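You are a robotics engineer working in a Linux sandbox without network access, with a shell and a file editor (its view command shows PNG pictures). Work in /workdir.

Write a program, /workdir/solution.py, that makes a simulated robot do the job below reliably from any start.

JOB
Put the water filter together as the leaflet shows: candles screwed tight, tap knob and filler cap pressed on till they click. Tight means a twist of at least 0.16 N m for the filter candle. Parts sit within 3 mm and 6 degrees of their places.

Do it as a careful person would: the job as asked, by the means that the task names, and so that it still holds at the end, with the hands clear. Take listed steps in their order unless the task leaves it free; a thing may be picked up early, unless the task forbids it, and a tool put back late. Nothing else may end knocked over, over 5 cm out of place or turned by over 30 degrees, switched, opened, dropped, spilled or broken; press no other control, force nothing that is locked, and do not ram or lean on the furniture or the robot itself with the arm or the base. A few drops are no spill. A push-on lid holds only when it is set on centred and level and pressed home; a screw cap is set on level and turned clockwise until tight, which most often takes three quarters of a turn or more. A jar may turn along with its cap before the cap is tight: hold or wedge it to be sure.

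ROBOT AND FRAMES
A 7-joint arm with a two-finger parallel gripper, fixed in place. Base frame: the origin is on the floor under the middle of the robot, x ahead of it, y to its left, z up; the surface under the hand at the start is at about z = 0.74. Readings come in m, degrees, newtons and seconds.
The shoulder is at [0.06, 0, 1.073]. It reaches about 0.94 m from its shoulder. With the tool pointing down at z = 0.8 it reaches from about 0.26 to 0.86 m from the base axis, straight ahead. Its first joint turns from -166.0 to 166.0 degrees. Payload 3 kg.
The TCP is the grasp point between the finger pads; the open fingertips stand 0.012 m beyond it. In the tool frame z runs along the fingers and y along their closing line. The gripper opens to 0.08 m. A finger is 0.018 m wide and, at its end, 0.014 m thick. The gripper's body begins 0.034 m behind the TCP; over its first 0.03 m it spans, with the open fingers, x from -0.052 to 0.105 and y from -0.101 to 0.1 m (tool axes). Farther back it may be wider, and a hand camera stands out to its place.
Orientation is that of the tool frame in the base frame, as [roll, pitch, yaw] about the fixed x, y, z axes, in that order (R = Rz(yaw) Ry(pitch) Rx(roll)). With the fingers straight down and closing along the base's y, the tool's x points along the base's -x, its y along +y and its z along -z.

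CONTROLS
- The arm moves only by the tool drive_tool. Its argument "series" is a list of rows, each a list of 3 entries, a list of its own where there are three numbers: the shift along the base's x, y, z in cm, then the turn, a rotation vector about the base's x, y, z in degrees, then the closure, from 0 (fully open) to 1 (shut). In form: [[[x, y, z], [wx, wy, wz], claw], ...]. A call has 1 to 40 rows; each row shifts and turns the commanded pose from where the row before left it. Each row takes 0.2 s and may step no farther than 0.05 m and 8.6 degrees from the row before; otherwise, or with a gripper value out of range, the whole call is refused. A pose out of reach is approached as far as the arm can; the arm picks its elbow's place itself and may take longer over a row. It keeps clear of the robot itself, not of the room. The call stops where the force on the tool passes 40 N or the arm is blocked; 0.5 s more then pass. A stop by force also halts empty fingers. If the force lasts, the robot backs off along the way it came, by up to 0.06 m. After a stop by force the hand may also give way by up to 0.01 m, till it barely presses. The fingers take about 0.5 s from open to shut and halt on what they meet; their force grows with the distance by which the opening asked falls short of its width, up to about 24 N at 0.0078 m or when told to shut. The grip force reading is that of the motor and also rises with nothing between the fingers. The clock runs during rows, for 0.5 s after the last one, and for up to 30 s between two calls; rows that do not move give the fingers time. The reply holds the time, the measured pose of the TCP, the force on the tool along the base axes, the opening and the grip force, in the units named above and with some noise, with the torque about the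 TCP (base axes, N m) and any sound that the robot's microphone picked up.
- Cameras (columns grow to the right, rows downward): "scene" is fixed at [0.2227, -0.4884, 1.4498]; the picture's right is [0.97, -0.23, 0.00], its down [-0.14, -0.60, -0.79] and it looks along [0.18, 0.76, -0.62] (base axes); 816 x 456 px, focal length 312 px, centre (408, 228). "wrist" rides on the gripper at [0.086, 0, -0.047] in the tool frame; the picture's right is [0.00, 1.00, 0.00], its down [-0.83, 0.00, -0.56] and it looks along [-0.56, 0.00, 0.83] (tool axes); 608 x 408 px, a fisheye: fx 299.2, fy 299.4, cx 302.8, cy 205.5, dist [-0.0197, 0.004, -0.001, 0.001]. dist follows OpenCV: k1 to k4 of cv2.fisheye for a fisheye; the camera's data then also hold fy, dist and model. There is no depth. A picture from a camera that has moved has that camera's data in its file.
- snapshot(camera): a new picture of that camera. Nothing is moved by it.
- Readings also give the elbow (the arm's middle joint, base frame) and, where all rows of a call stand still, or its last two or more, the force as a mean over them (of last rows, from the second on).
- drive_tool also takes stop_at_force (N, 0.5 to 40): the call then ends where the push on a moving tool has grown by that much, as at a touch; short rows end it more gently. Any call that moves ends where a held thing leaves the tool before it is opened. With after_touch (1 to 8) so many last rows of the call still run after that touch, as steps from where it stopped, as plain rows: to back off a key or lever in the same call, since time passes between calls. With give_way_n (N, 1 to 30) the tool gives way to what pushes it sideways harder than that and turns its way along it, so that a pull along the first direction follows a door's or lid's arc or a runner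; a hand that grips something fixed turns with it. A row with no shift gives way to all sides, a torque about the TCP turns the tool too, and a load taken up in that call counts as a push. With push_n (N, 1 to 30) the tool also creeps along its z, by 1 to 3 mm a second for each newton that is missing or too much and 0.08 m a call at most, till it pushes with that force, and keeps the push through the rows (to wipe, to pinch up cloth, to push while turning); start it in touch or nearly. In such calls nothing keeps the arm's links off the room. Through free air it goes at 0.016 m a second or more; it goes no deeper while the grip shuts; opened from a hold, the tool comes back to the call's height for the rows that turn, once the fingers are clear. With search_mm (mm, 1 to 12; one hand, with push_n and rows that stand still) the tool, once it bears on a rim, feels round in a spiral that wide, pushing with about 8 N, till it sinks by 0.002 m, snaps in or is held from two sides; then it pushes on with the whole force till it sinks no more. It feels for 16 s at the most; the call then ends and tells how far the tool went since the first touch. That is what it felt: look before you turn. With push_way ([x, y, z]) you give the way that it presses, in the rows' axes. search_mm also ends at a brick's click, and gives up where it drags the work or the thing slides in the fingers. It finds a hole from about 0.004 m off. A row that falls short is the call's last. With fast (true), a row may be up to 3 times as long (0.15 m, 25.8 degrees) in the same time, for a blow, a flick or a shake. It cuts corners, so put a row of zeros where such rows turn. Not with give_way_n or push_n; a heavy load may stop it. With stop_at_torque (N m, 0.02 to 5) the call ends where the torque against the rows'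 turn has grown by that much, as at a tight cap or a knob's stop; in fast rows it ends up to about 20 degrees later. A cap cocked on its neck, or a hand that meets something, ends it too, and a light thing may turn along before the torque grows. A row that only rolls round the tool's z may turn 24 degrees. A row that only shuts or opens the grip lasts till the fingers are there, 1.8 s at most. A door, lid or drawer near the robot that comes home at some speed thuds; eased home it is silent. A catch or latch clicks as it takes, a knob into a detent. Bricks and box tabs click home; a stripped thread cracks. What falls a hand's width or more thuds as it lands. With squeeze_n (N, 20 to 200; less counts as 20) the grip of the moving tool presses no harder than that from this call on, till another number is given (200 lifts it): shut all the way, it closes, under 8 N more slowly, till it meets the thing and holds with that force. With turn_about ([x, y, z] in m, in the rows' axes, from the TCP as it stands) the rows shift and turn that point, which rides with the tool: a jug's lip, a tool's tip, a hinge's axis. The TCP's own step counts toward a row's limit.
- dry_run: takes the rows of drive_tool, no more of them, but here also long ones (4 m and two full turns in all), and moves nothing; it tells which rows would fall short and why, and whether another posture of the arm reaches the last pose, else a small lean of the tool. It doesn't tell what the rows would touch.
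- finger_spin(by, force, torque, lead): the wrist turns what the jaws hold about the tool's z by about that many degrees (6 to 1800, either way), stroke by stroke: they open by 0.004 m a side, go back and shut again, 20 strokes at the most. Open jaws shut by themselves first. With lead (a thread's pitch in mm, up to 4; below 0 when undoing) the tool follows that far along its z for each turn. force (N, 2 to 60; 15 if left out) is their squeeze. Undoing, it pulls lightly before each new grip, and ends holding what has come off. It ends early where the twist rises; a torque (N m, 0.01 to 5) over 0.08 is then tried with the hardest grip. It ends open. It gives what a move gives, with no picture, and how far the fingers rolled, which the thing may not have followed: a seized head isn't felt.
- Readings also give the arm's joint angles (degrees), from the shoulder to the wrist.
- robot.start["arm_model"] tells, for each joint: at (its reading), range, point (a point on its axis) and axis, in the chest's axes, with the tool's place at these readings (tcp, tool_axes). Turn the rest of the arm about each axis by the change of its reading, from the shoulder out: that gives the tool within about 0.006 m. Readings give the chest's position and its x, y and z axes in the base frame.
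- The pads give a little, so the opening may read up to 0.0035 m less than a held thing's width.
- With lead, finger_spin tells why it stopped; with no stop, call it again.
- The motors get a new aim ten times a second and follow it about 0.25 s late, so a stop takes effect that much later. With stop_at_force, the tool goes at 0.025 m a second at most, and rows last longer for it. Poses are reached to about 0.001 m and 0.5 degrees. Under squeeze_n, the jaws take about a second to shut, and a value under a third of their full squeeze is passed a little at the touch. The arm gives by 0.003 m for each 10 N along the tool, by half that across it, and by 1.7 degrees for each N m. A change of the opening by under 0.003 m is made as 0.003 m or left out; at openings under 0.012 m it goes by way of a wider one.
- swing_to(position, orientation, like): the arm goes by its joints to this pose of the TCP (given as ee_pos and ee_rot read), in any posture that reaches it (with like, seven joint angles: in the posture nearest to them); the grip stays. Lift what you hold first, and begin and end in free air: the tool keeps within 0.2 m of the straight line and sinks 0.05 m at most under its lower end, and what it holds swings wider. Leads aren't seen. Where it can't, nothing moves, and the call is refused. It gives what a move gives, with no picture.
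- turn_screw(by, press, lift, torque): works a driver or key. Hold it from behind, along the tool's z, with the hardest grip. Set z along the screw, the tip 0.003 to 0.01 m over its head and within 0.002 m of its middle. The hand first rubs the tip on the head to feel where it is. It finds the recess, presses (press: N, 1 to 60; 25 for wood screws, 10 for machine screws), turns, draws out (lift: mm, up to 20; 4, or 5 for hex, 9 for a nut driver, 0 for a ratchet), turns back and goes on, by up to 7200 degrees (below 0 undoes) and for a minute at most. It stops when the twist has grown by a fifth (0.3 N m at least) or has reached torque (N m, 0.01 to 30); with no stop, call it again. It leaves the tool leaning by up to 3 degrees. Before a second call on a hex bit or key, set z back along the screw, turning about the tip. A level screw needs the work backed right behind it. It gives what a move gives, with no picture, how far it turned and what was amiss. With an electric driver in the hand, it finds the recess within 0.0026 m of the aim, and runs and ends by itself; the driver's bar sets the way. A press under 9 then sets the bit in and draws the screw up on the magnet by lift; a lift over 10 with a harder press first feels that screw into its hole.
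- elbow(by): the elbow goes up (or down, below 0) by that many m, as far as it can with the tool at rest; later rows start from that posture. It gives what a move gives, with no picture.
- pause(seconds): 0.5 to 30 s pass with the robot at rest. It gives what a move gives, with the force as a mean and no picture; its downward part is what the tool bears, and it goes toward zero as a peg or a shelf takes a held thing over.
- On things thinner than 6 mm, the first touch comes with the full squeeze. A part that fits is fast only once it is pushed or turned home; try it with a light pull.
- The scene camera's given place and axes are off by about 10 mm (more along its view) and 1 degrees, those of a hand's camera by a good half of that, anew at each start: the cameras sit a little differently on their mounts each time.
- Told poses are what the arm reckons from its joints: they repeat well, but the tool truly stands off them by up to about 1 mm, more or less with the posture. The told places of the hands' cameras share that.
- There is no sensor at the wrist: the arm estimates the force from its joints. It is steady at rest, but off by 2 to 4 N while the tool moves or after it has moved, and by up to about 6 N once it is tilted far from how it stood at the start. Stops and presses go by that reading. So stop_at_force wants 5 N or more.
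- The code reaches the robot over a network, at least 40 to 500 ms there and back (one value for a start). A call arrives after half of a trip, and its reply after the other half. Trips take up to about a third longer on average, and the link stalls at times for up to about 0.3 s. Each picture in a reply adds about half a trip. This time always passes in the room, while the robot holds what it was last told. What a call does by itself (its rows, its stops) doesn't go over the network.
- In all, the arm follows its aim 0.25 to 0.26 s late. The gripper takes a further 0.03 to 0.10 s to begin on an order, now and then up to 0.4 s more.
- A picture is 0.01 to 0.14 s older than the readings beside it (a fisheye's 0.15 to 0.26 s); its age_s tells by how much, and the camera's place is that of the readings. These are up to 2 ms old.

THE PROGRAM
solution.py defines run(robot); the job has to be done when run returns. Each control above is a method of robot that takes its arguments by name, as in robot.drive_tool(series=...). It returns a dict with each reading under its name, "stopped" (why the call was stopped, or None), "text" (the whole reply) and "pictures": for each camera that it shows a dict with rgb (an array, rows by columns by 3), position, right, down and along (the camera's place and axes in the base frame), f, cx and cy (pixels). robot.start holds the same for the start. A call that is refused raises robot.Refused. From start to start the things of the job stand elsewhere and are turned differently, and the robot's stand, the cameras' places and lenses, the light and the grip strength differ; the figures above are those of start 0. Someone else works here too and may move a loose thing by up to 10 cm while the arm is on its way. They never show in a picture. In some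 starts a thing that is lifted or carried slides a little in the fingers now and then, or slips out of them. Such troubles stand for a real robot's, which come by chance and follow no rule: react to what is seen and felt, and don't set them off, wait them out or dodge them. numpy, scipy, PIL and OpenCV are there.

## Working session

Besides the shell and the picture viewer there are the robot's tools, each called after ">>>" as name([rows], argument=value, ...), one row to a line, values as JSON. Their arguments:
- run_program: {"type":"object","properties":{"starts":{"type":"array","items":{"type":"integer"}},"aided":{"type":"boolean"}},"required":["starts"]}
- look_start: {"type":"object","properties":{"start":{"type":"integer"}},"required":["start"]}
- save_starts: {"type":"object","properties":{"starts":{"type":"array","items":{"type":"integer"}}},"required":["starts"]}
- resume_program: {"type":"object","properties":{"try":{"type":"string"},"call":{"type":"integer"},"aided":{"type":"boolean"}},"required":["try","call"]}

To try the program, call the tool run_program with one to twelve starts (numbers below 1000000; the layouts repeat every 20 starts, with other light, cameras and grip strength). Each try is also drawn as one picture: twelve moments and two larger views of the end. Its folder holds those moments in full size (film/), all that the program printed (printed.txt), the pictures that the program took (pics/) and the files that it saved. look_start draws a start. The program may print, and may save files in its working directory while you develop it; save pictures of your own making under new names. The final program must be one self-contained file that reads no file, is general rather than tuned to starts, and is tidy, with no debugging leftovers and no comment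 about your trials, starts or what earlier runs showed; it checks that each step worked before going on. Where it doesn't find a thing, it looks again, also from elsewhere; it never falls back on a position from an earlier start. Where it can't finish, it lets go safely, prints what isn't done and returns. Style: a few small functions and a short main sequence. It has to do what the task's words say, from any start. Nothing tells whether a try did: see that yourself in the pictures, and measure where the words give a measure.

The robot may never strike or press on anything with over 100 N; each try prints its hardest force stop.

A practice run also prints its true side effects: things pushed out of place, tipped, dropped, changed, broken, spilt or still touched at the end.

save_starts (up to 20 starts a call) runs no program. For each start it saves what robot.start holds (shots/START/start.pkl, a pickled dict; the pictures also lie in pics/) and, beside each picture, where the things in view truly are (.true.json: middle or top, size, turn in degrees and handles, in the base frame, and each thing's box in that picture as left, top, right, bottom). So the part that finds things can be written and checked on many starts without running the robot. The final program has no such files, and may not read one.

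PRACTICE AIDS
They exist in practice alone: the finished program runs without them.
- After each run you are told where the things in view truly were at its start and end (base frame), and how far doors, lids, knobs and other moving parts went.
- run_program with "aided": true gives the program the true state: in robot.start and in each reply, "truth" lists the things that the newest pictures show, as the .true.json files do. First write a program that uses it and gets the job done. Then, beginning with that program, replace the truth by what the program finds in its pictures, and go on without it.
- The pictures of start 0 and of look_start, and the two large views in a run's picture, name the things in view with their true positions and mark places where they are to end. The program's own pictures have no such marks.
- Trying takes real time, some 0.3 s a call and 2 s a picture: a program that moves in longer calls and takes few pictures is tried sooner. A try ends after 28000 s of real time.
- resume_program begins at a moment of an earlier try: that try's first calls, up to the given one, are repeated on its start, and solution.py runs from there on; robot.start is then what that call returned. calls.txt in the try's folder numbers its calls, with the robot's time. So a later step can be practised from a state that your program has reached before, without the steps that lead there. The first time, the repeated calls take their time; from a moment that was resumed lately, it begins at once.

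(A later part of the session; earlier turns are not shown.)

```bash
cd /workdir; cat src/d_plan.py; cat dev/debug.py; cat lg.sh sm.sh
```

```text
# ---------------------------------------------------------------- the leaflet's steps, and how each part is held

class Grip:
    """A way to hold a part, by where the fingertips go (mm, in `frame` on the part) and the width between them.
    With `roll` the hand comes in leaning sideways, for reach, and the part tips to follow as the fingers shut."""

    def __init__(self, tip, heading, lean, roll, spare, width, squeeze, cost, frame):
        self.tool = frame @ facing(np.array(tip) * MM, heading, lean) @ shift(z=-12)
        self.entry = nudged(self.tool, turn=X * roll)
        self.width, self.squeeze, self.opening = width * MM, squeeze * MM, min((width + 2 * spare) * MM, STROKE)
        self.lean, self.cost = lean, cost + (abs(lean) + roll) / 10 + 4 / spare


def grips(tips, width, headings=range(0, 360, 10), leans=(0, -8, 8, -16, 16, 24, 32), rolls=(0,), spares=(10, 5),
          squeeze=0, cost=0, frame=np.eye(4)):
    return [Grip(*choice, width, squeeze, cost, frame) for choice in itertools.product(tips, headings, leans, rolls, spares)]


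GRIPS = {
    DISH: grips([(x, y, 7) for x in (-38.6, 38.6) for y in (-6, -9)], 2.4, [90], (6, 9, 12), spares=[6], cost=1)
    + grips([(0, 0, 4)], 56, (0, 180)),
    GRID: grips([(0, y, 14) for y in (-6, -9, -12)], 72, (90, 270), (0, 3, 6, 9, 12), spares=[4]) + grips([(0, 0, 8)], 48, (0, 180)),
    LOWER: grips([(0, -46.6, 72)], 3, (0, 180), (0, -8, 8), spares=[12]),
    UPPER: grips([(0, -46.6, 50)], 3, (0, 180), (0, -8, 8, -16, 16), (0, 6, 12, 18, 24), [14]),
    KNOB: grips([(0, 0, 8)], 25), CARTRIDGE: grips([(0, 0, 61)], 15), WASHER: grips([(0, 0, 5)], 31.2, squeeze=28.5),
    CANDLE: grips([(0, 0, 61)], 24.6), COVER: grips([(0, 0, 35)], 56), SIEVE: grips([(0, 0, 23)], 56), CAP: grips([(0, 0, 16)], 21)}
ASLANT = (33, 147, 213, 327)  # the headings that leave the fingers room to open inside the upper tank
LEANS = {kind: 32 for kind in GRIPS} | {WASHER: 0, CANDLE: 0, KNOB: 16, CAP: 16}
WAISTS = {CARTRIDGE: (38, 44), CANDLE: (40, 38), WASHER: (4, 31.2), KNOB: (8, 25), SIEVE: (22, 56), CAP: (9, 56)}  # height, width
RIGHTING_LEANS = range(-50, 41, 10)


def fallen_grips(thing):
    """Grips across the waist of a round part that has fallen over, or across the sides of an oblong one."""
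    if not thing.kind.period:
        height, width = WAISTS[thing.kind]
        level = inv(thing.frame) @ pose(carry(thing.frame, Z * height * MM), Z * bearing(thing.frame[:3, 2]))
        choices = grips([(0, 0, -3)], width, leans=RIGHTING_LEANS, squeeze=GRIPS[thing.kind][0].squeeze / MM, frame=level)
        return [grip for grip in choices if abs(grip.tool[2, 1]) < 0.15]
    choices = []
    for across, width in zip(thing.frame[:3, :2].T, 2 * thing.kind.box[1] / MM):
        if width < 74 and abs(across[2]) < 0.5:
            level = pose(thing.middle, Z * (bearing(across) - 90)) @ spin(X, np.degrees(np.arcsin(across[2])))
            choices += grips([(0, 0, 2)], width, (0, 180), RIGHTING_LEANS, frame=inv(thing.frame) @ level)
    return choices


class Step:
    """A part, the part that takes it, and where it rests there before any pressing or screwing.
    It engages `depth` mm above that seat and is let go `drop` mm above it."""

    def __init__(self, kind, base, seat, depth, drop=0):
        self.kind, self.base, self.seat = kind, base, seat
        self.rim, self.drop = (depth - drop) * MM, drop * MM


STEPS = [Step(DISH, STAND, shift(0, -97.2, 7), 6, 3.5), Step(GRID, DISH, shift(z=3.5), 11),
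         Step(LOWER, STAND, shift(z=84), 8), Step(KNOB, LOWER, shift(0, -97, 40.2), 8, 0.3),
         Step(CARTRIDGE, LOWER, shift(z=3.7), 10), Step(UPPER, LOWER, shift(z=88), 12),
         *(Step(WASHER, UPPER, shift(x, 0, 4), 22.5, 23.5) for x in STUDS),
         *(Step(CANDLE, UPPER, shift(x, 0, 16.8), 7.5) for x in STUDS),
         Step(COVER, UPPER, shift(z=68.5), 8), Step(SIEVE, COVER, shift(z=24), 20), Step(CAP, SIEVE, shift(z=25.5), 6.5)]
THREAD = 4.8 * MM


# ---------------------------------------------------------------- room for the hand

HAND_ENDS = np.array([(0, -104, -48), (0, 104, -48), (108, 0, -48), (-52, 0, -48)]) * MM
WRIST_BALLS = np.array([(shift(88) @ spin(Z, swing) @ shift(-88, y))[:3, 3] for swing in (-16, 6) for y in (0, 40, 80)])
SIGHT_LINE = np.linspace((86, 0, -47), (36, 0, -8), 12) * MM
BODY = hand_boxes(0)[4:]


class Room:
    """The things near the hand's way, and the outline of the area that's known to hold nothing else."""

    def __init__(self, things, outline, *frames):
        points, places = np.vstack([thing.cloud() for thing in things]), np.array(frames)[:, :3, 3]
        near = (points > places.min(0) - [0.25, 0.25, 0.1]).all(1) & (points < places.max(0) + [0.25, 0.25, 1]).all(1)
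        self.points, self.outline, self.floor = points[near], outline, things[0].place[2]

    def clearance(self, tool, boxes):
        """The gap, up to 30 mm, between the things or the bench and the wrist or these boxes of the tool frame."""
        balls = carry(wrist_frame(tool), WRIST_BALLS)
        gap = cdist(self.points[self.points[:, 2] > balls[:, 2].min() - 0.086], balls).min(initial=0.086) - 0.056
        gap = min(gap, balls[:, 2].min() - 0.056 - self.floor, carry(tool, HAND_ENDS)[:, 2].min() - self.floor)
        local = carry(inv(tool), self.points)
        local = local[((local > boxes.min((0, 1)) - gap) & (local < boxes.max((0, 1)) + gap)).all(1)]
        for low, high in boxes:
            gap = beyond(local - (low + high) / 2, (high - low) / 2).min(initial=gap) if gap > 0 else gap
        return gap

    def cost(self, tool, boxes):
        """How awkward this pose of the hand is; infinite where it can't be taken."""
        if not reachable(tool) or tool[2, 3] + (boxes * tool[2, :3]).min(1).sum(1).min() < self.floor - 2 * MM:
            return np.inf
        gap = self.clearance(tool, boxes)
        if gap < 2 * MM:
            return np.inf
        outside = max(-cv2.pointPolygonTest(self.outline, corner[:2].tolist(), True) for corner in carry(tool, HAND_ENDS))
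        blind = cdist(self.points, carry(tool, SIGHT_LINE)).min(initial=1) < 5 * MM
        return 12 * MM / gap + 3 * blind + (max(outside, 0) / 0.04) ** 2 + ((wrist_turn(tool) - 45) / 150) ** 2

    def best_release(self, kind, tool, seat):
        """The least awkward pose that brings a part to the seat, if `tool` is the hand's pose on it; and its cost."""
        headings = np.array(ASLANT if kind is WASHER else range(0, 360, 10))
        tools = [seat @ spin(Z, yaw) @ tool for yaw in ([0] if kind.period or tilt(seat) > 3 else headings - bearing(-tool[:3, 0]))]
        costs = [self.cost(nudged(tool, Z * 0.002), BODY) for tool in tools]
        return tools[np.argmin(costs)], min(costs)


class Bench:
    """The parts that are built in and those that are still loose."""

    def __init__(self, built, loose):
        self.built, self.loose = built, loose
        points = np.vstack([thing.cloud() for thing in self.things])
        self.area = cv2.convexHull(np.float32(points[:, :2]))
        self.outline = cv2.convexHull(np.float32(np.vstack([points, SHOULDER])[:, :2]))

    @property
    def things(self):
        return self.built + self.loose

    def base(self, step):
        return next(thing for thing in self.built if thing.kind is step.base)

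    def seat(self, step):
        return self.base(step).frame @ step.seat

    def sits(self, thing, step):
        """Whether the thing is in the step's seat. A washer may hang askew on its stud: its candle will press it level."""
        off = inv(self.seat(step)) @ thing.frame
        level = abs(off[2, 3]) < 3 * MM and tilt(off) < 4
        return thing.kind is step.kind and norm(off[:2, 3]) < 5 * MM and (level or step.kind is WASHER)

    def build_in(self, thing, step):
        off = inv(self.seat(step)) @ thing.frame
        if tilt(off) < 4:
            thing.frame = self.seat(step) @ pose(np.clip(off[:3, 3], -MM, MM) * [1, 1, 0], Z * bearing(off[:3, 0]))
        self.loose.remove(thing)
        self.built.append(thing)

    def next_step(self, steps):
        """The leaflet's next step; of the candles, one whose washer hangs askew goes first."""
        alike = [step for step in steps if step.kind is steps[0].kind]
        askew = [thing.place for thing in self.built if tilt(thing.frame) > 4]
        return max(alike, key=lambda step: any(norm(self.seat(step)[:3, 3] - place) < 0.02 for place in askew))

    def move_filter(self, frame):
        change = frame @ inv(self.built[0].frame)
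        for thing in self.built:
            thing.frame = change @ thing.frame

    def room(self, absent, *frames):
        return Room([thing for thing in self.things if thing not in absent], self.outline, *frames)

    def best_grip(self, thing, seat, lean=90, absent=(), limit=20):
        """The least awkward grip that can be taken where the thing is and let go at the seat, with its cost."""
        here, there = self.room([thing, *absent], thing.frame), self.room([thing, *absent], seat)
        best, least, releases = None, limit, {}
        choices = [grip for grip in GRIPS[thing.kind] if abs(grip.lean) <= lean and not thing.fallen]
        for grip in sorted(choices, key=lambda grip: grip.cost):
            key = grip if thing.kind.period else grip.lean
            if key not in releases and grip.cost < least:
                releases[key] = there.best_release(thing.kind, grip.tool, seat)[1]
            if grip.cost + releases.get(key, np.inf) < least:
                cost = grip.cost + releases[key] + here.cost(thing.frame @ grip.entry, hand_boxes(grip.opening))
                if cost < least:
                    best, least = grip, cost
        return best, least

    def free_spot(self, thing, shun):
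        """A frame on the bench, within easy reach and away from the place `shun`, with the most room for the thing."""
        stand, (*half, height) = self.built[0].frame, thing.kind.box[1]
        points = carry(inv(stand), np.vstack([other.cloud()[::5] for other in self.things if other is not thing]))
        berth = 0.4 * np.maximum(points[:, 2], height)

        def openness(spot):
            place, gaps = carry(stand, spot), beyond(points[:, :2] - spot[:2], half)
            margins = [gaps.min() - 0.01, cv2.pointPolygonTest(self.area, place[:2].tolist(), True) - half[1] + 0.01,
                       norm((place - shun)[:2]) - 0.11, 0.74 - norm((place - SHOULDER)[:2]),
                       beyond(spot[:2] + [0, 0.135], np.add(half, [0.145, 0.08])) if height > 0.045 else 1]
            return (gaps - berth).min() if min(margins) > 0 else -np.inf

        def clears_filter(spot):
            wrist = carry(inv(stand) @ wrist_frame(facing(carry(stand, spot), 0)), WRIST_BALLS)
            return LEANS[thing.kind] or beyond(wrist[:, :2], np.array(TANK) * MM).min() > 0.078
        spots = (np.array([x, y, 0]) * MM for x in range(-300, 450, 15) for y in range(-240, 150, 15))
        spot = next(filter(clears_filter, sorted(spots, key=openness, reverse=True)))
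        return stand @ pose(spot) if openness(spot) > -np.inf else thing.frame

    def shut_in(self, step):
        """The loose parts that would be hard to get at beside the filter, once this step has made it taller."""
        filter_then = [*self.built, Thing(step.kind, self.seat(step))]
        for thing in self.loose if step.kind in (LOWER, UPPER) else []:
            room, lean = Room(filter_then, self.outline, thing.frame), LEANS[thing.kind] if step.kind is UPPER else 90
            tools = (thing.frame @ grip.entry for grip in GRIPS[thing.kind] if abs(grip.lean) <= lean)
            if thing.kind is not step.kind and not any(reachable(tool) and room.clearance(tool, BODY) > 8 * MM for tool in tools):
                yield thing

    def righting(self, thing, spot):
        """The grip, and the frame at the spot, that leave a fallen part nearest to upright, or else handy for the next turn."""
        here, there = self.room([thing], thing.frame), self.room([thing], spot)
        outward = unit((spot[:3, 3] - SHOULDER) * [1, 1, 0])
        aslant = carry(spin(Z, 40), outward) * bool(thing.kind.period)
        best, least = (None, spot), np.inf
        for grip in fallen_grips(thing):
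            taking = grip.cost / 2 + here.cost(thing.frame @ grip.tool, hand_boxes(grip.opening))
            for heading, lean in itertools.product(range(0, 360, 20), RIGHTING_LEANS) if taking < 12 else []:
                frame = facing(spot[:3, 3], heading, lean) @ inv(grip.tool)
                cost = taking + abs(lean) / 20 + tilt(frame) / 4 + 3 * (frame[:3, 2] @ outward + abs(frame[:3, 0] @ aslant))
                if cost < least and min(abs(tilt(frame) - tip) for tip in (0, 10, 18, *LIES[thing.kind])) <= 5:
                    frame = rested(thing.kind, frame, spot[:3, 3])
                    cost += there.cost(frame @ grip.tool, BODY)
                    if cost < least:
                        best, least = (grip, frame), cost
        return best

    def clearing_move(self, thing, seat):
        """Thing, grip and spot for setting the thing aside, or else the neighbour that most bars it from the seat."""
        near = sorted(self.loose, key=lambda other: norm(other.place - thing.place))[1:5]
        for other in [thing, *sorted(near, key=lambda other: self.best_grip(thing, seat, absent=[other])[1])[:2]]:
            spot = self.free_spot(other, thing.place)
            if spot is not other.frame and (other is thing or not other.aside):
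                grip, spot = self.righting(other, spot) if other.fallen else (self.best_grip(other, spot, limit=8)[0], spot)
                if grip:
                    return other, grip, spot

    def next_move(self, step):
        """The thing to take next, the grip, and a spot to set it aside on (None where it goes to its seat)."""
        seat = nudged(self.seat(step), Z * step.drop)
        wanted = [(thing, *self.best_grip(thing, seat, LEANS[step.kind])) for thing in self.loose if thing.kind is step.kind]
        thing, grip, cost = min(wanted, key=lambda choice: choice[2])
        awkward = [other for other in self.loose if other.fallen] + [other for other in self.shut_in(step) if not other.aside]
        for other in awkward + ([thing] if cost > (19 if thing.aside else 9.5) else []):
            move = self.clearing_move(other, seat if other is thing else self.free_spot(other, other.place))
            if move:
                return move
        if not grip:
            raise Trouble(f"the hand has no room to take the {step.kind.name}")
        return thing, grip, None


# ======== development only
import pickle, os, time, re
CFG = {}
exec(open('/workdir/dev/cfg.py').read(), CFG)
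KINDS = {k.name: k for k in [STAND, *PARTS]}
TN = {'filter stand': STAND, 'drip dish': DISH, 'drip grid': GRID, 'clear lower tank': LOWER, 'mineral cartridge': CARTRIDGE, 'blue upper tank': UPPER, 'red sealing washer': WASHER, 'filter cover': COVER, 'green filler sieve': SIEVE, 'blue tap knob': KNOB, 'filter candle': CANDLE, 'blue filler cap': CAP}
LOG = []; DEV = dict(n=0, truth=[], job=None, views=[])
def log(*a):
    LOG.append(' '.join(str(x) for x in a)); open('log.txt', 'a').write(LOG[-1] + '\n')
def note(tag, thing, m):
    if thing is None: return log('   .', tag)
    job = DEV['job']; S = job.site if job.site is not None else np.eye(4)
    L = inv(S) @ thing.frame; H = inv(job.arm.tool) @ thing.frame; e = ''
    c = [t for t in DEV['truth'] if TN.get(t['name']) is thing.kind]
    if c:
        mid = carry(thing.frame, (thing.kind.cloud.min(0) + thing.kind.cloud.max(0)) / 2)
        t = min(c, key=lambda t: norm(t['centre'] - mid)); e = 'err %s tilt %s' % (((mid - t['centre']) / MM).round(1), t['tilt'])
    log('   .', tag, thing.kind.name.split()[-1], 'm%.2f' % m, 'S', (L[:3, 3] / MM).round(1), 'up', np.degrees(L[:2, 2]).round(1), 'yaw %.1f' % bearing(L[:3, 0]), 'H', (H[:3, 3] / MM).round(1), e)
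def watch(job, r):
    if not r.get('truth') or not job.held: DEV['inhand'] = None; return
    tool = job.arm.tool; mid = carry(tool @ job.hold, job.held.kind.box.mean(0))
    c = [t for t in r['truth'] if TN.get(t['name']) is job.held.kind]
    if not c: return log('   . TRUE held thing not in truth')
    t = min(c, key=lambda t: norm(t['centre'] - mid)); now = carry(inv(tool), np.array(t['centre'])) / MM
    if DEV.get('inhand') is not None and norm(now - DEV['inhand']) > 2: log('   . TRUE SLIDE', t['name'], (now - DEV['inhand']).round(1), 'tilt', t['tilt'], 'at', np.round(t['centre'], 3))
    DEV['inhand'] = now
class Spy:
    def __init__(self, robot): self._r = robot; self.start = robot.start; self.Refused = robot.Refused
    def __getattr__(self, name):
        def call(**k):
            job = DEV['job']
            if name == 'drive_tool' and job and job.held and DEV.get('k') in CFG.get('DROP', []) and DEV.get('k') not in DEV.setdefault('dropped', []) and len(k['series']) > (14 if DEV['k'] > 1 else 7) and len(k) == 1 and job.held.kind is STEPS[DEV['k']].kind:
                DEV['dropped'].append(DEV['k']); rng = np.random.default_rng(int(job.arm.reading['t'] * 1000)); n = int(rng.integers(3 if DEV['k'] > 1 else 2, 0.62 * len(k['series'])))
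                wide = max(0, 1 - (job.arm.opening + 0.012) / STROKE); rows = k['series'][:n] + [[a, b, wide] for a, b, _ in k['series'][n:n + 4]]
                self._r.drive_tool(series=rows); DEV['n'] += 2
                r = dict(self._r.drive_tool(series=[[[0, 0, 0], [0, 0, 0], k['series'][0][2]]] * 4)); r['stopped'] = 'the held thing left the tool'; log('#%d' % DEV['n'], 'TEST DROP', job.held.kind.name, r['ee_pos']); return r
            r = getattr(self._r, name)(**k); DEV['n'] += 1
            if r.get('truth'): DEV['truth'] = r['truth']
            if name == 'snapshot':
                job = DEV['job']; p = r['pictures'][k['camera']]; DEV['v'] = DEV.get('v', 0) + 1
                pickle.dump(dict(pic=p, opening=job.arm.opening, ee_pos=job.arm.reading['ee_pos'], truth=r.get('truth'), state=dump(job)), open('v%03d.pkl' % DEV['n'], 'wb'))
                log('#%d' % DEV['n'], 'snapshot'); watch(job, r); return r
            o = {a: b for a, b in k.items() if a not in ('series', 'position', 'orientation', 'like')}
            extra = [l for l in r['text'].split('\n') if not re.match(r'(t|ee_pos|ee_rot|ft_force|wrist_torque|opening|finger_force|joint angles|elbow|chest|joints allow|truth)', l) and l.strip()]
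            miss = ''
            if name == 'drive_tool' and 'ee_pos' in r:
                miss = 'rows %d' % len(k['series'])
            log('#%d' % DEV['n'], name, o, miss, *(['t%.0f' % r['t'], 'p', r['ee_pos'], 'F', r['ft_force'], 'T', r['wrist_torque'], 'o%.1f' % (r['opening'] * 1000), 'q', np.round(r['joint angles']).astype(int)] if 'ee_pos' in r else []), re.sub(r'mean force: [^]]*]|; the commanded pose now[^|]*|[^|]*stops so far[^|]*', '', '|'.join(extra)).replace('the force on the tool changed by as much as was asked', 'FORCE')[:600])
            return r
        return call
def dump(job):
    d = {k: v for k, v in vars(job).items() if k not in ('robot', 'arm', 'camera', 'bench', 'held')}
    s = dict(d=d, gains=job.camera.gains, told=job.camera.told, mount=job.camera.mount, aim=job.arm.aim, closure=job.arm.closure, n=DEV['n'], S=DEV.get('S'))
    if job.bench:
        B = job.bench; pk = lambda L: [(t.kind.name, {k: v for k, v in vars(t).items() if k != 'kind'}) for t in L]
        s.update(built=pk(B.built), loose=pk(B.loose), B={k: v for k, v in vars(B).items() if k not in ('built', 'loose')}, held=B.loose.index(job.held) if job.held in B.loose else None)
    return s
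def unpack(L):
    out = []
    for n, d in L:
        t = Thing(KINDS[n], None); vars(t).update(d if isinstance(d, dict) else dict(frame=d)); out.append(t)
    return out
def restore(robot, s):
    job = Job.__new__(Job); job.robot = robot; job.arm = Arm.__new__(Arm); job.arm.robot = robot; job.arm.reading = robot.start; job.arm.aim = s['aim']; job.arm.closure = s['closure']; job.arm.clicked = False
    job.camera = Camera.__new__(Camera); job.camera.told = s['told']; job.camera.gains = s.get('gains', np.array([1.04, 0.99, 0.98])); job.camera.mount = s['mount']; vars(job).update(s['d'])
    job.bench = Bench(unpack(s['built']), unpack(s['loose'])); vars(job.bench).update(s.get('B', {})); job.held = None if s['held'] is None else job.bench.loose[s['held']]
    DEV['n'] = s['n']; DEV['S'] = s['S']
    return job
def checkpoint(job, k):
    job.arm.follow([job.arm.aim]); pickle.dump(dump(job), open('state%d.pkl' % k, 'wb')); log('=== checkpoint', k, 'call', DEV['n'], 'cpu %.0f' % time.process_time())
def run(robot):
    import traceback
    np.set_printoptions(suppress=True, linewidth=200); robot = Spy(robot)
    try:
        if CFG.get('RESUME'):
            R = CFG['RESUME']; first = R[1]
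            job = DEV['job'] = restore(robot, pickle.load(open('/workdir/runs/%s/state%d.pkl' % R, 'rb')) if len(R) == 2 else pickle.load(open('/workdir/runs/%s/v%03d.pkl' % (R[0], R[2]), 'rb'))['state'])
            if job.held and not job.arm.holds: job.held.frame = job.taken_from; job.held = None
        else:
            job = DEV['job'] = Job(robot); survey(job); first = 0
            d = inv(job.camera.told) @ job.camera.mount; log('mount', (d[:3, 3] / MM).round(2), turn_between(np.eye(4), d).round(2), 'z %.4f' % job.bench.built[0].place[2])
        if CFG.get('TEST'):
            return exec(open(CFG['TEST']).read(), globals() | dict(job=job, robot=robot, arm=job.arm))
        steps = list(STEPS[first:]); exec(CFG.get('PRE', ''), globals() | dict(job=job, steps=steps))
        for k in range(len(STEPS) - len(steps), CFG.get('LAST', len(STEPS))):
            checkpoint(job, k); DEV['k'] = k; step = job.bench.next_step(steps); steps.remove(step)
            try: assemble(job, step)
            except Trouble as e:
                if k not in CFG.get('DROP', []) or k == 13: raise
                log('FAILED step', k, e); print('SKIPPED', k, e); job.arm.rise(0.05)
        checkpoint(job, k + 1); print('DONE')
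    except Exception as e:
        log('FAILED', traceback.format_exc()); print('FAILED', repr(e))
    withdraw(job)
#!/bin/bash
# lg.sh run width from to
f=$(ls -d /workdir/runs/$1* | head -1)
awk -v a=${3:-0} -v b=${4:-9999} '/^#[0-9]+/{n=substr($1,2)+0} n>=a&&n<=b' $f/log.txt | sed "s,|[^|]*stops so far[^|]*,," | grep -v "snapshot$\|\. others" | sed "s/ T \[[^]]*\]//; s/drive_tool//; s/'stop_at_force'/saf/; s/ q \[[^]]*\]//; s/ rows [0-9]*//; s/  */ /g; s/\[ /[/g; s/ \]/]/g; s/stopped in row//; s/out of reach, approached as far as the arm can/OOR/" | cut -c1-${2:-250}
#!/bin/bash
# sm.sh run... : the unusual events of tries
for r in "$@"; do for f in /workdir/runs/$r*; do echo "-- $(basename $f) $(grep -c '\. in \[' $f/log.txt) ins"
awk '/^#[0-9]+/{n=$1} /=== checkpoint/{k=$3} /MISHAP|TRUE|TEST DROP|found.*tilt (.|..|...)X|out of reach.*stretched|\. gone|\. load 1|passed|left the tool|blocked|FAILED|heard: (th|cr)/{print "k" k, n, $0}' $f/log.txt | sed "s/ T \[[^]]*\]//; s/drive_tool//; s/'stop_at_force'/saf/; s/ q \[[^]]*\]//; s/ rows [0-9]*//; s/  */ /g; s/\[ /[/g; s/ \]/]/g; s/ up \[[^]]*\]//; s/ yaw [-0-9.]*//" | cut -c1-${W:-130} | head -${N:-12}
done; done
```

```bash
cd /workdir; ./lg.sh 044_start1000 200 155 200; ls runs/044_start1000/v1[6-9]*.pkl
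```

```text
#155 {saf: 6} t384 p [0.3439, 0.7826, 0.8008] F [1.0, 1.5, 0.6] o32.0 
#156 {saf: 6} t387 p [0.3444, 0.7813, 0.8011] F [0.9, 1.0, 1.2] o32.0 
#157 {saf: 6} t390 p [0.344, 0.7813, 0.8007] F [-0.9, 0.8, 1.3] o32.0 
#158 {saf: 6} t393 p [0.3434, 0.7808, 0.8007] F [-1.0, -0.2, -0.5] o32.0 
 . confirm rival 0.33 tank m0.69 S [-253.2 74.9 0.] up [0. -0.] yaw -21.1 H [16.1 -51.6 59.4] err [-3.8 5.6 -0.8] tilt 0
#160 {saf: 6} t396 p [0.3472, 0.7805, 0.8003] F [-1.7, 0.4, 0.8] o32.0 
#161 {saf: 6} t399 p [0.3478, 0.7822, 0.8015] F [-0.5, -0.2, 1.7] o32.0 
 . confirm rival 0.39 tank m0.65 S [-260.1 71.7 0.] up [0. -0.] yaw -17.3 H [8.2 -41.6 62.3] err [-10.9 8.1 -0.8] tilt 0
#163 {} t402 p [0.3478, 0.7823, 0.8017] F [-0.5, -0.5, 1.9] o2.9 
#164 {} t404 p [0.3471, 0.7803, 0.8312] F [0.0, 0.0, -2.0] o2.9 
 . load 0 1.2 px 0.00 tank m0.81 S [-254.6 73.3 29.7] up [0.2 0.2] yaw -21.1 H [11.4 -46.6 61.3] err [-3.7 8.4 -0.1] tilt 0
#166 {} t410 p [0.4852, 0.5342, 1.0114] F [-0.1, 1.0, -1.3] o2.9 
#167 swing_to {} t412 p [0.4854, 0.5356, 1.0722] F [0.5, 0.9, -3.4] o2.9 
#168 {} t414 p [0.4863, 0.5352, 1.0123] F [0.4, 2.2, -2.2] o2.9 
 . load 0 0.2 px 0.00 tank m0.81 S [0.5 -0.3 211.1] up [-0. -0.2] yaw -0.4 H [11.4 -46.5 61.4] err [-6.5 7.1 -0.7] tilt 0
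 . base tank m0.78 S [-0.2 -0.6 84.] up [-0. -0.] yaw -0.0 H [45.2 -45.5 184.] err [-0.2 0.2 -0.8] tilt 0
#170 {saf: 6} t418 p [0.4855, 0.5353, 0.987] F [-0.3, 1.7, -1.3] o2.9 
#171 {saf: 6} t421 p [0.4863, 0.5347, 0.9869] F [-1.2, 0.0, -1.8] o2.9 
#172 {saf: 6} t424 p [0.4859, 0.5362, 0.9878] F [0.4, 0.4, -1.2] o2.9 
#173 {saf: 6} t426 p [0.4857, 0.5355, 0.9878] F [-0.5, 0.6, -2.0] o2.9 
 . load 0 0.2 px 0.00 tank m0.79 S [-0.7 -0.7 186.5] up [0.1 0.] yaw 0.2 H [11.4 -46.5 61.4] err [-6.5 6.6 -0.3] tilt 0
#175 {saf: 5} t429 p [0.4858, 0.5351, 0.9852] F [-1.0, 1.8, -1.8] o2.9  3: FORCE
 . in [-0.1 -0.3 11.9] tank m0.00 S [0.2 -1. 183.8] up [-0.4 0.1] yaw 0.2 H [11.3 -46.5 61.4] err [-6.3 6. 0.] tilt 0
#176 {} t431 p [0.486, 0.5348, 1.0124] F [-0.9, 0.7, -2.2] o2.9 
 . load 0 0.3 px 0.00 tank m0.79 S [0. -0.8 211.1] up [0.1 -0.2] yaw 0.1 H [11.5 -46.6 61.4] err [-6.2 6.9 -0.7] tilt 0
 . base tank m0.74 S [-0.2 -0.6 84.] up [-0. -0.] yaw 0.0 H [46.1 -46.3 183.7] err [-0.2 0.2 -0.8] tilt 0
#178 {saf: 6} t435 p [0.4858, 0.5358, 0.9869] F [0.3, 0.9, -0.8] o2.9 
#179 {saf: 6} t438 p [0.4862, 0.5354, 0.9879] F [-0.7, 1.1, -0.6] o2.9 
#180 {saf: 6} t441 p [0.4859, 0.5347, 0.9868] F [-1.1, 2.3, -1.8] o2.9 
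#181 {saf: 6} t444 p [0.4856, 0.5358, 0.987] F [-0.3, 1.6, -2.2] o2.9 
#182 {saf: 6} t446 p [0.4856, 0.5354, 0.9875] F [-0.2, 0.4, -1.6] o2.9 
 . load 0 0.4 px 0.00 tank m0.80 S [-0.3 -0.7 186.2] up [-0.3 -0.2] yaw 0.1 H [11.4 -46.6 61.4] err [-6.5 6.5 -0.6] tilt 0
#184 {saf: 5} t449 p [0.4864, 0.5354, 0.9851] F [0.5, 2.5, -1.6] o2.9  4: FORCE
 . in [0.4 0. 11.8] tank m0.00 S [0.3 -0.2 183.8] up [0.1 -0.] yaw -0.5 H [11.3 -46.5 61.4] err [-6.4 6.2 -1.] tilt 0
#185 {} t451 p [0.4861, 0.5352, 1.0128] F [0.9, -0.1, -2.6] o2.9 
 . load 0 1.3 px -0.58 tank m0.77 S [0.3 -0.2 211.4] up [-0.5 -0.4] yaw 0.1 H [11.8 -46.8 61.6] err [-5.9 6.3 -0.4] tilt 1
 . base tank m0.82 S [-0.2 -0.6 84.] up [-0. -0.] yaw 0.0 H [45.6 -45.7 184.4] err [-0.2 0.2 -0.8] tilt 0
#187 {saf: 6} t455 p [0.4866, 0.5346, 0.9874] F [-0.1, 0.2, -1.8] o2.9 
 . load 0 1.2 px -0.67 tank m0.81 S [1.5 -0.5 185.8] up [-0.5 -0.2] yaw -0.4 H [11.8 -46.7 61.6] err [-6.1 6.4 -1.] tilt 1
#189 {saf: 5} t457 p [0.4872, 0.5345, 0.9843] F [0.3, 0.2, -0.7] o2.9  4: FORCE
 . in [0.3 0.1 11.] tank m0.00 S [1.8 -0.4 182.9] up [-0.3 0.1] yaw -0.2 H [11.3 -46.5 61.4] err [-6.6 7.2 -0.9] tilt 1
#190 {} t460 p [0.4867, 0.5341, 1.0121] F [0.8, 0.1, -2.9] o2.9 
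 . load 0 2.3 px -0.43 tank m0.78 S [2.3 -0.3 210.5] up [-0.8 -0.7] yaw -0.4 H [12.1 -47. 61.6] err [-5.8 6.9 -1.3] tilt 1
 . base tank m0.75 S [-0.1 -0.6 84.] up [-0. -0.] yaw 0.1 H [43.7 -46. 184.2] err [-0.1 0.1 -0.8] tilt 0
#192 {saf: 6} t463 p [0.4861, 0.5359, 0.9884] F [0.1, 1.2, -2.0] o2.9 
#193 {saf: 6} t466 p [0.4851, 0.5364, 0.9879] F [0.4, 0.3, -2.2] o2.9 
#194 {saf: 6} t469 p [0.4848, 0.5361, 0.9885] F [-0.1, 0.9, -2.4] o2.9 
#195 {saf: 6} t472 p [0.4852, 0.5361, 0.9883] F [0.7, 1.6, -3.4] o2.9 
 . load 0 0.1 px 0.00 tank m0.79 S [-1.2 -0.8 186.2] up [-0.2 0.1] yaw 0.1 H [12.2 -46.9 61.6] err [-6. 6.1 -0.6] tilt 1
#197 {saf: 5} t474 p [0.4861, 0.5361, 0.9844] F [-0.2, 1.7, -1.6] o2.9  4: FORCE
 . in [0.8 0. 10.4] tank m0.00 S [-0.2 0.3 182.6] up [-0.5 -0.3] yaw -0.0 H [12. -46.9 61.7] err [-5.8 6.1 -1.2] tilt 1
#198 {} t476 p [0.4848, 0.5361, 1.0132] F [-0.3, 1.6, -1.7] o2.9 
 . load 0 0.5 px 0.00 tank m0.80 S [-2. -1.1 211.] up [0.2 0.1] yaw -0.0 H [12.2 -47. 61.7] err [-6.6 6.2 -0.8] tilt 1
 . base tank m0.80 S [-0.1 -0.6 84.] up [-0. -0.] yaw 0.1 H [50.6 -48.5 182.8] err [-0.1 0.1 -0.8] tilt 0
#200 {saf: 6} t480 p [0.4871, 0.5358, 0.9884] F [0.0, 0.8, -1.8] o2.9 
runs/044_start1000/v162.pkl
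runs/044_start1000/v165.pkl
runs/044_start1000/v169.pkl
runs/044_start1000/v174.pkl
runs/044_start1000/v177.pkl
runs/044_start1000/v183.pkl
runs/044_start1000/v186.pkl
runs/044_start1000/v188.pkl
runs/044_start1000/v191.pkl
runs/044_start1000/v196.pkl
runs/044_start1000/v199.pkl
```

```bash
cd /workdir; ./lg.sh 044_start1000 200 145 155; ls runs/044_start1000/v1[45]*.pkl; cd dev; cat vv.py; python3 vv.py 044_start1000 159e 162e 165e 169e
```

```text
#145 {} t358 p [0.185, 0.6673, 0.8619] F [-1.2, 1.8, 0.7] o29.0 
 . confirm rival 0.70 candle m0.70 S [-300.4 -166.7 -0.] up [-0. -0.] yaw 20.0 H [0.5 1.4 122.7] err [-0.9 0. -0.8] tilt 0
#147 {} t363 p [0.3514, 0.7767, 0.8756] F [-0.2, 0.7, 1.1] o32.0 
 . confirm rival 0.82 tank m0.82 S [-247.7 72.9 0.] up [0. -0.] yaw -21.3 H [33.6 -46. 132.3] err [-1.2 0.2 -0.8] tilt 0
#149 {saf: 6} t369 p [0.3496, 0.7766, 0.8004] F [0.1, 0.0, 0.7] o32.0 
#150 {saf: 6} t372 p [0.3501, 0.777, 0.8004] F [0.0, 1.7, 0.7] o32.0 
 . confirm rival 0.34 tank m0.66 S [-258.1 73.7 0.] up [0. -0.] yaw -18.7 H [3.9 -44.1 62.6] err [-8. 8.2 -0.8] tilt 0
#152 {saf: 6} t376 p [0.3445, 0.7816, 0.8009] F [-0.3, 1.4, 0.9] o32.0 
#153 {saf: 6} t378 p [0.3442, 0.7806, 0.801] F [-0.1, 0.3, -0.6] o32.0 
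#154 {saf: 6} t381 p [0.3438, 0.7812, 0.8001] F [1.3, 1.1, 1.0] o32.0 
#155 {saf: 6} t384 p [0.3439, 0.7826, 0.8008] F [1.0, 1.5, 0.6] o32.0 
runs/044_start1000/v140.pkl
runs/044_start1000/v142.pkl
runs/044_start1000/v146.pkl
runs/044_start1000/v148.pkl
runs/044_start1000/v151.pkl
runs/044_start1000/v159.pkl
# vv.py run n1 n2 ... : shows the dev snapshots, with the believed edges if suffixed by 'e'; 'z' zooms on the fingers
from lib import *
KINDS={k.name:k for k in [STAND,*PARTS]}
def load(run,n):
    D=pickle.load(open(glob.glob('/workdir/runs/%s*/v%03d.pkl'%(run,n))[0],'rb')); s=D['state']
    cam=Camera.__new__(Camera); cam.told=s['told']; cam.gains=s.get('gains',np.array([1.04,0.99,0.98])); cam.mount=s['mount']; v=View(cam,D['pic'],dict(opening=D['opening'],ee_pos=D.get('ee_pos',(camera_frame(D['pic'])@inv(cam.told))[:3,3])))
    th=[Thing(KINDS[n],d['frame'] if isinstance(d,dict) else d) for n,d in s.get('built',[])+s.get('loose',[])]
    D['held']=None
    if s.get('held') is not None: D['held']=th[len(s['built'])+s['held']]; D['held'].frame=v.tool@s['d']['hold']
    return v,th,D
if __name__=='__main__':
    ims=[]
    for a in sys.argv[2:]:
        v,th,D=load(sys.argv[1],int(a.rstrip('ez'))); k=2.0 if 'z' in a else 1.15
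        im=draw(v,th if 'e' in a else [],k=k)
        if 'z' in a: im=im[:469,150:849]
        ims.append(im)
    mosaic(ims,2,'/workdir/pics/m.png')
```

```bash
cd /workdir/dev; python3 vv.py 044_start1000 148e 151e 159e 162e 165e 169e
```

```text
(no output)
```

View /workdir/pics/m.png

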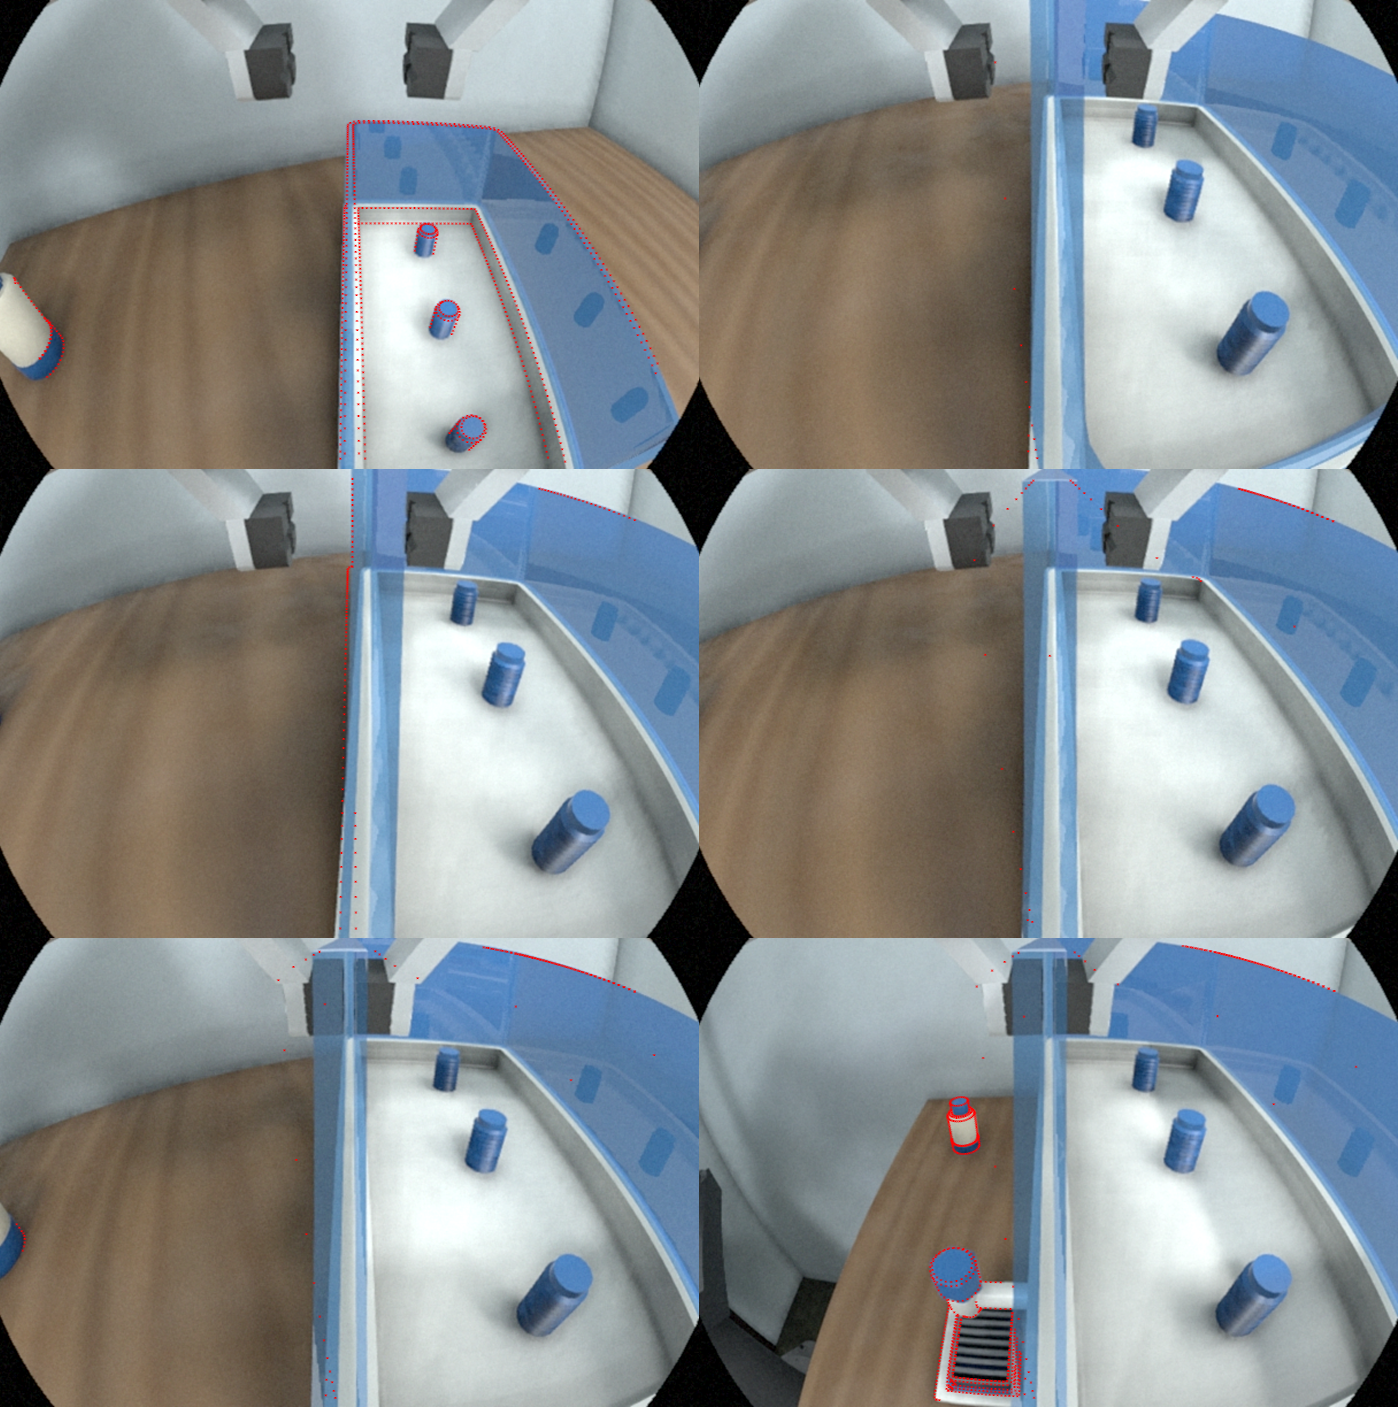

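```bash
cd /workdir; ./lg.sh 044_start1008 170 118 140; cd dev; ls ../runs/044_start1008/v1[23]*.pkl
```

```text
#118 {} t267 p [0.5144, 0.5723, 0.9513] F [0.2, 0.2, 1.7] o21.2 
=== checkpoint 5 call 118 cpu 41
#119 {} t277 p [0.5734, 0.4169, 0.888] F [0.5, 0.7, 0.7] o44.2 
 . confirm rival 0.77 candle m0.77 S [151.2 -69.8 0.] up [-0. -0.] yaw -0.0 H [0.8 1.7 147.6] err [-0.5 0.4 0.4] tilt 0
#121 {saf: 6} t282 p [0.5722, 0.417, 0.8135] F [0.4, 1.8, 2.6] o44.2 
 . confirm rival 0.66 candle m0.66 S [151.4 -69.9 0.] up [-0. -0.] yaw -0.0 H [0.9 -0.2 73.1] err [-0.4 0.2 0.4] tilt 0
 . joint candle m0.72 S [151.3 -69.9 0.] up [-0. -0.] yaw -0.0 H [0.8 -0.2 73.1] err [-0.4 0.3 0.4] tilt 0
#123 {} t284 p [0.5722, 0.4171, 0.8135] F [0.3, 1.7, 2.3] o23.2 
#124 {} t286 p [0.5715, 0.4168, 0.8435] F [-0.6, 0.5, -0.4] o23.2 
 . load 0 0.4 px 0.00 candle m0.62 S [151.2 -70.6 30.3] up [-0.3 -0.1] yaw 0.0 H [1.1 -0.2 72.8] err [-0.2 0.9 0.7] tilt 1
#126 {} t293 p [0.1647, 0.6492, 0.8522] F [-0.3, 0.1, 0.0] o23.2 
 . load 0 0.1 px 0.00 candle m0.63 S [-301.7 -193.1 39.1] up [0.6 -0.] yaw 39.4 H [1.2 -0.1 72.7] err [-0.9 -0.1 0.5] tilt 1
#128 {saf: 5} t297 p [0.1647, 0.649, 0.8134] F [0.6, 1.1, 1.8] o23.2  12: FORCE
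#129 {} t298 p [0.1647, 0.6489, 0.8134] F [0.8, 1.0, 1.5] o29.2 
#130 {} t300 p [0.165, 0.6486, 0.8632] F [1.0, -0.1, -0.6] o29.2 
 . confirm rival 0.75 candle m0.75 S [-300.7 -193.1 -0.] up [-0. -0.] yaw 39.7 H [1.2 -0.7 122.8] err [-0.4 -0.5 0.4] tilt 0
#132 {} t316 p [0.6191, 0.4612, 0.8883] F [-0.1, 1.4, 0.2] o44.2 
 . confirm rival 0.78 candle m0.78 S [151.5 -7.1 0.] up [-0. -0.] yaw -0.0 H [20.6 2.2 146.5] err [-1. 0.5 0.4] tilt 0
#134 {saf: 6} t321 p [0.6166, 0.4595, 0.8136] F [-0.7, 0.3, 0.6] o44.2 
#135 {saf: 6} t324 p [0.6179, 0.4594, 0.813] F [0.8, 0.5, 0.5] o44.2 
 . confirm rival 0.70 candle m0.70 S [151.3 -7.4 0.] up [-0. -0.] yaw -0.0 H [8.3 0.1 72.2] err [-1.3 0.5 0.4] tilt 0
 . joint candle m0.72 S [151.3 -7.3 0.] up [-0. -0.] yaw -0.0 H [8.4 0. 72.1] err [-1.2 0.5 0.4] tilt 0
#137 {} t326 p [0.618, 0.4595, 0.8134] F [0.9, 1.2, 1.1] o22.8 
#138 {} t328 p [0.6182, 0.4595, 0.843] F [0.1, 2.0, -0.7] o22.8 
 . load 0 0.8 px 0.00 candle m0.64 S [151.5 -7.6 29.8] up [-0.1 0.5] yaw -0.3 H [8.4 0.2 72.3] err [-0.2 0.5 0.2] tilt 0
#140 {} t335 p [0.2397, 0.5308, 0.8538] F [0.0, 0.4, -0.2] o22.8 
../runs/044_start1008/v120.pkl
../runs/044_start1008/v122.pkl
../runs/044_start1008/v125.pkl
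../runs/044_start1008/v127.pkl
../runs/044_start1008/v131.pkl
../runs/044_start1008/v133.pkl
../runs/044_start1008/v136.pkl
../runs/044_start1008/v139.pkl
```

```bash
cd /workdir; ./lg.sh 044_start1008 170 144 175 | grep -v saf; cd dev; ls ../runs/044_start1008/v1[4567]*.pkl | tr '\n' ' '
```

```text
#144 {} t342 p [0.2398, 0.5287, 0.8628] F [-0.5, 0.5, 1.6] o28.8 
 . confirm rival 0.76 candle m0.76 S [-166.1 -224.6 -0.] up [-0. -0.] yaw -20.4 H [15.3 0.5 121.5] err [-0.4 0.1 0.4] tilt 0
#146 {} t346 p [0.3552, 0.7771, 0.8766] F [0.1, 1.0, 0.9] o31.7 
 . confirm rival 0.80 tank m0.80 S [-238. 74.2 -0.] up [-0. -0.] yaw -26.5 H [37.6 -46.3 131.] err [-1.2 0.3 0.4] tilt 0
 . confirm rival 0.70 tank m0.69 S [-237.7 74. -0.] up [-0. -0.] yaw -26.6 H [13.9 -46.7 59.6] err [-1.1 -0. 0.4] tilt 0
 . joint tank m0.75 S [-237.9 74.1 0.] up [-0. -0.] yaw -26.6 H [13.7 -46.7 59.7] err [-1.1 0.2 0.4] tilt 0
#150 {} t355 p [0.3557, 0.7754, 0.8017] F [-0.2, 0.3, 0.0] o3.0 
#151 {} t357 p [0.3556, 0.7747, 0.8317] F [0.1, 0.7, -2.6] o3.0 
 . load 0 1.6 px 0.00 tank m0.61 S [-237.4 72.4 30.1] up [0.4 1.] yaw -26.8 H [13.9 -45.9 59.4] err [-0.4 -0.1 0.5] tilt 0
#153 {} t363 p [0.4825, 0.5388, 1.0111] F [0.1, 1.2, -2.2] o3.0 
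 . load 0 0.4 px 0.00 tank m0.69 S [-1.8 -0.1 210.6] up [0.3 0.] yaw -0.5 H [14. -45.8 59.2] err [-0.3 0.7 1.] tilt 1
 . MISHAP tank m0.00 S [0.2 -0.5 84.] up [-0. -0.] yaw -0.3 H [51.7 -43.8 180.1] err [-0.5 0.1 0.4] tilt 0
#155 {} t369 p [0.3551, 0.777, 0.8398] F [-0.8, 0.1, -2.2] o3.0 
 . load 0 0.6 px 0.00 tank m0.62 S [-239.4 74.8 39.3] up [0.5 -0.1] yaw -26.7 H [14.1 -45.7 59.2] err [-0.5 0.5 0.7] tilt 1
#158 {} t374 p [0.3543, 0.7767, 0.8019] F [0.4, 0.6, 0.4] o15.0 
#159 {} t376 p [0.355, 0.7765, 0.8516] F [-0.1, 0.8, -0.4] o15.0 
#160 {} t381 p [0.372, 0.6603, 1.0102] F [-0.4, 0.5, 0.9] o79.6 
#162 {} t386 p [0.415, 0.5896, 0.9901] F [-0.5, 0.5, 1.4] o79.6 
#164 {} t392 p [0.4293, 0.4206, 1.0305] F [-0.6, 1.7, 0.5] o79.6 
#166 {} t396 p [0.5712, 0.3643, 0.9997] F [-0.1, 0.2, 0.7] o79.6 
#168 {} t401 p [0.62, 0.2857, 0.9895] F [0.7, 0.4, 1.2] o79.6 
#170 {} t406 p [0.6129, 0.2924, 0.9706] F [-0.8, -0.3, 1.3] o79.6 
#171 swing_to {} t408 p [0.6139, 0.2899, 1.0302] F [-1.4, -0.4, 0.5] o79.6 
#172 {} t410 p [0.614, 0.29, 0.9711] F [-1.2, 0.4, 1.3] o79.6 
 . found stand stand m0.68 S [0.2 0.1 -0.] up [0. 0.] yaw -0.0 H [252.4 214.6 181.9] err [-0.3 0.1 2.7] tilt 0
#174 {} t421 p [0.3559, 0.7755, 0.8771] F [0.7, 2.0, 0.7] o31.3 
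 . confirm rival 0.79 tank m0.79 S [-239.3 73.8 0.] up [-0. -0.] yaw -26.9 H [33.1 -45.4 132.7] err [-1.3 -0. 0.4] tilt 0
../runs/044_start1008/v141.pkl ../runs/044_start1008/v145.pkl ../runs/044_start1008/v147.pkl ../runs/044_start1008/v149.pkl ../runs/044_start1008/v152.pkl ../runs/044_start1008/v154.pkl ../runs/044_start1008/v156.pkl ../runs/044_start1008/v161.pkl ../runs/044_start1008/v163.pkl ../runs/044_start1008/v165.pkl ../runs/044_start1008/v167.pkl ../runs/044_start1008/v169.pkl ../runs/044_start1008/v173.pkl ../runs/044_start1008/v175.pkl ../runs/044_start1008/v177.pkl 
```

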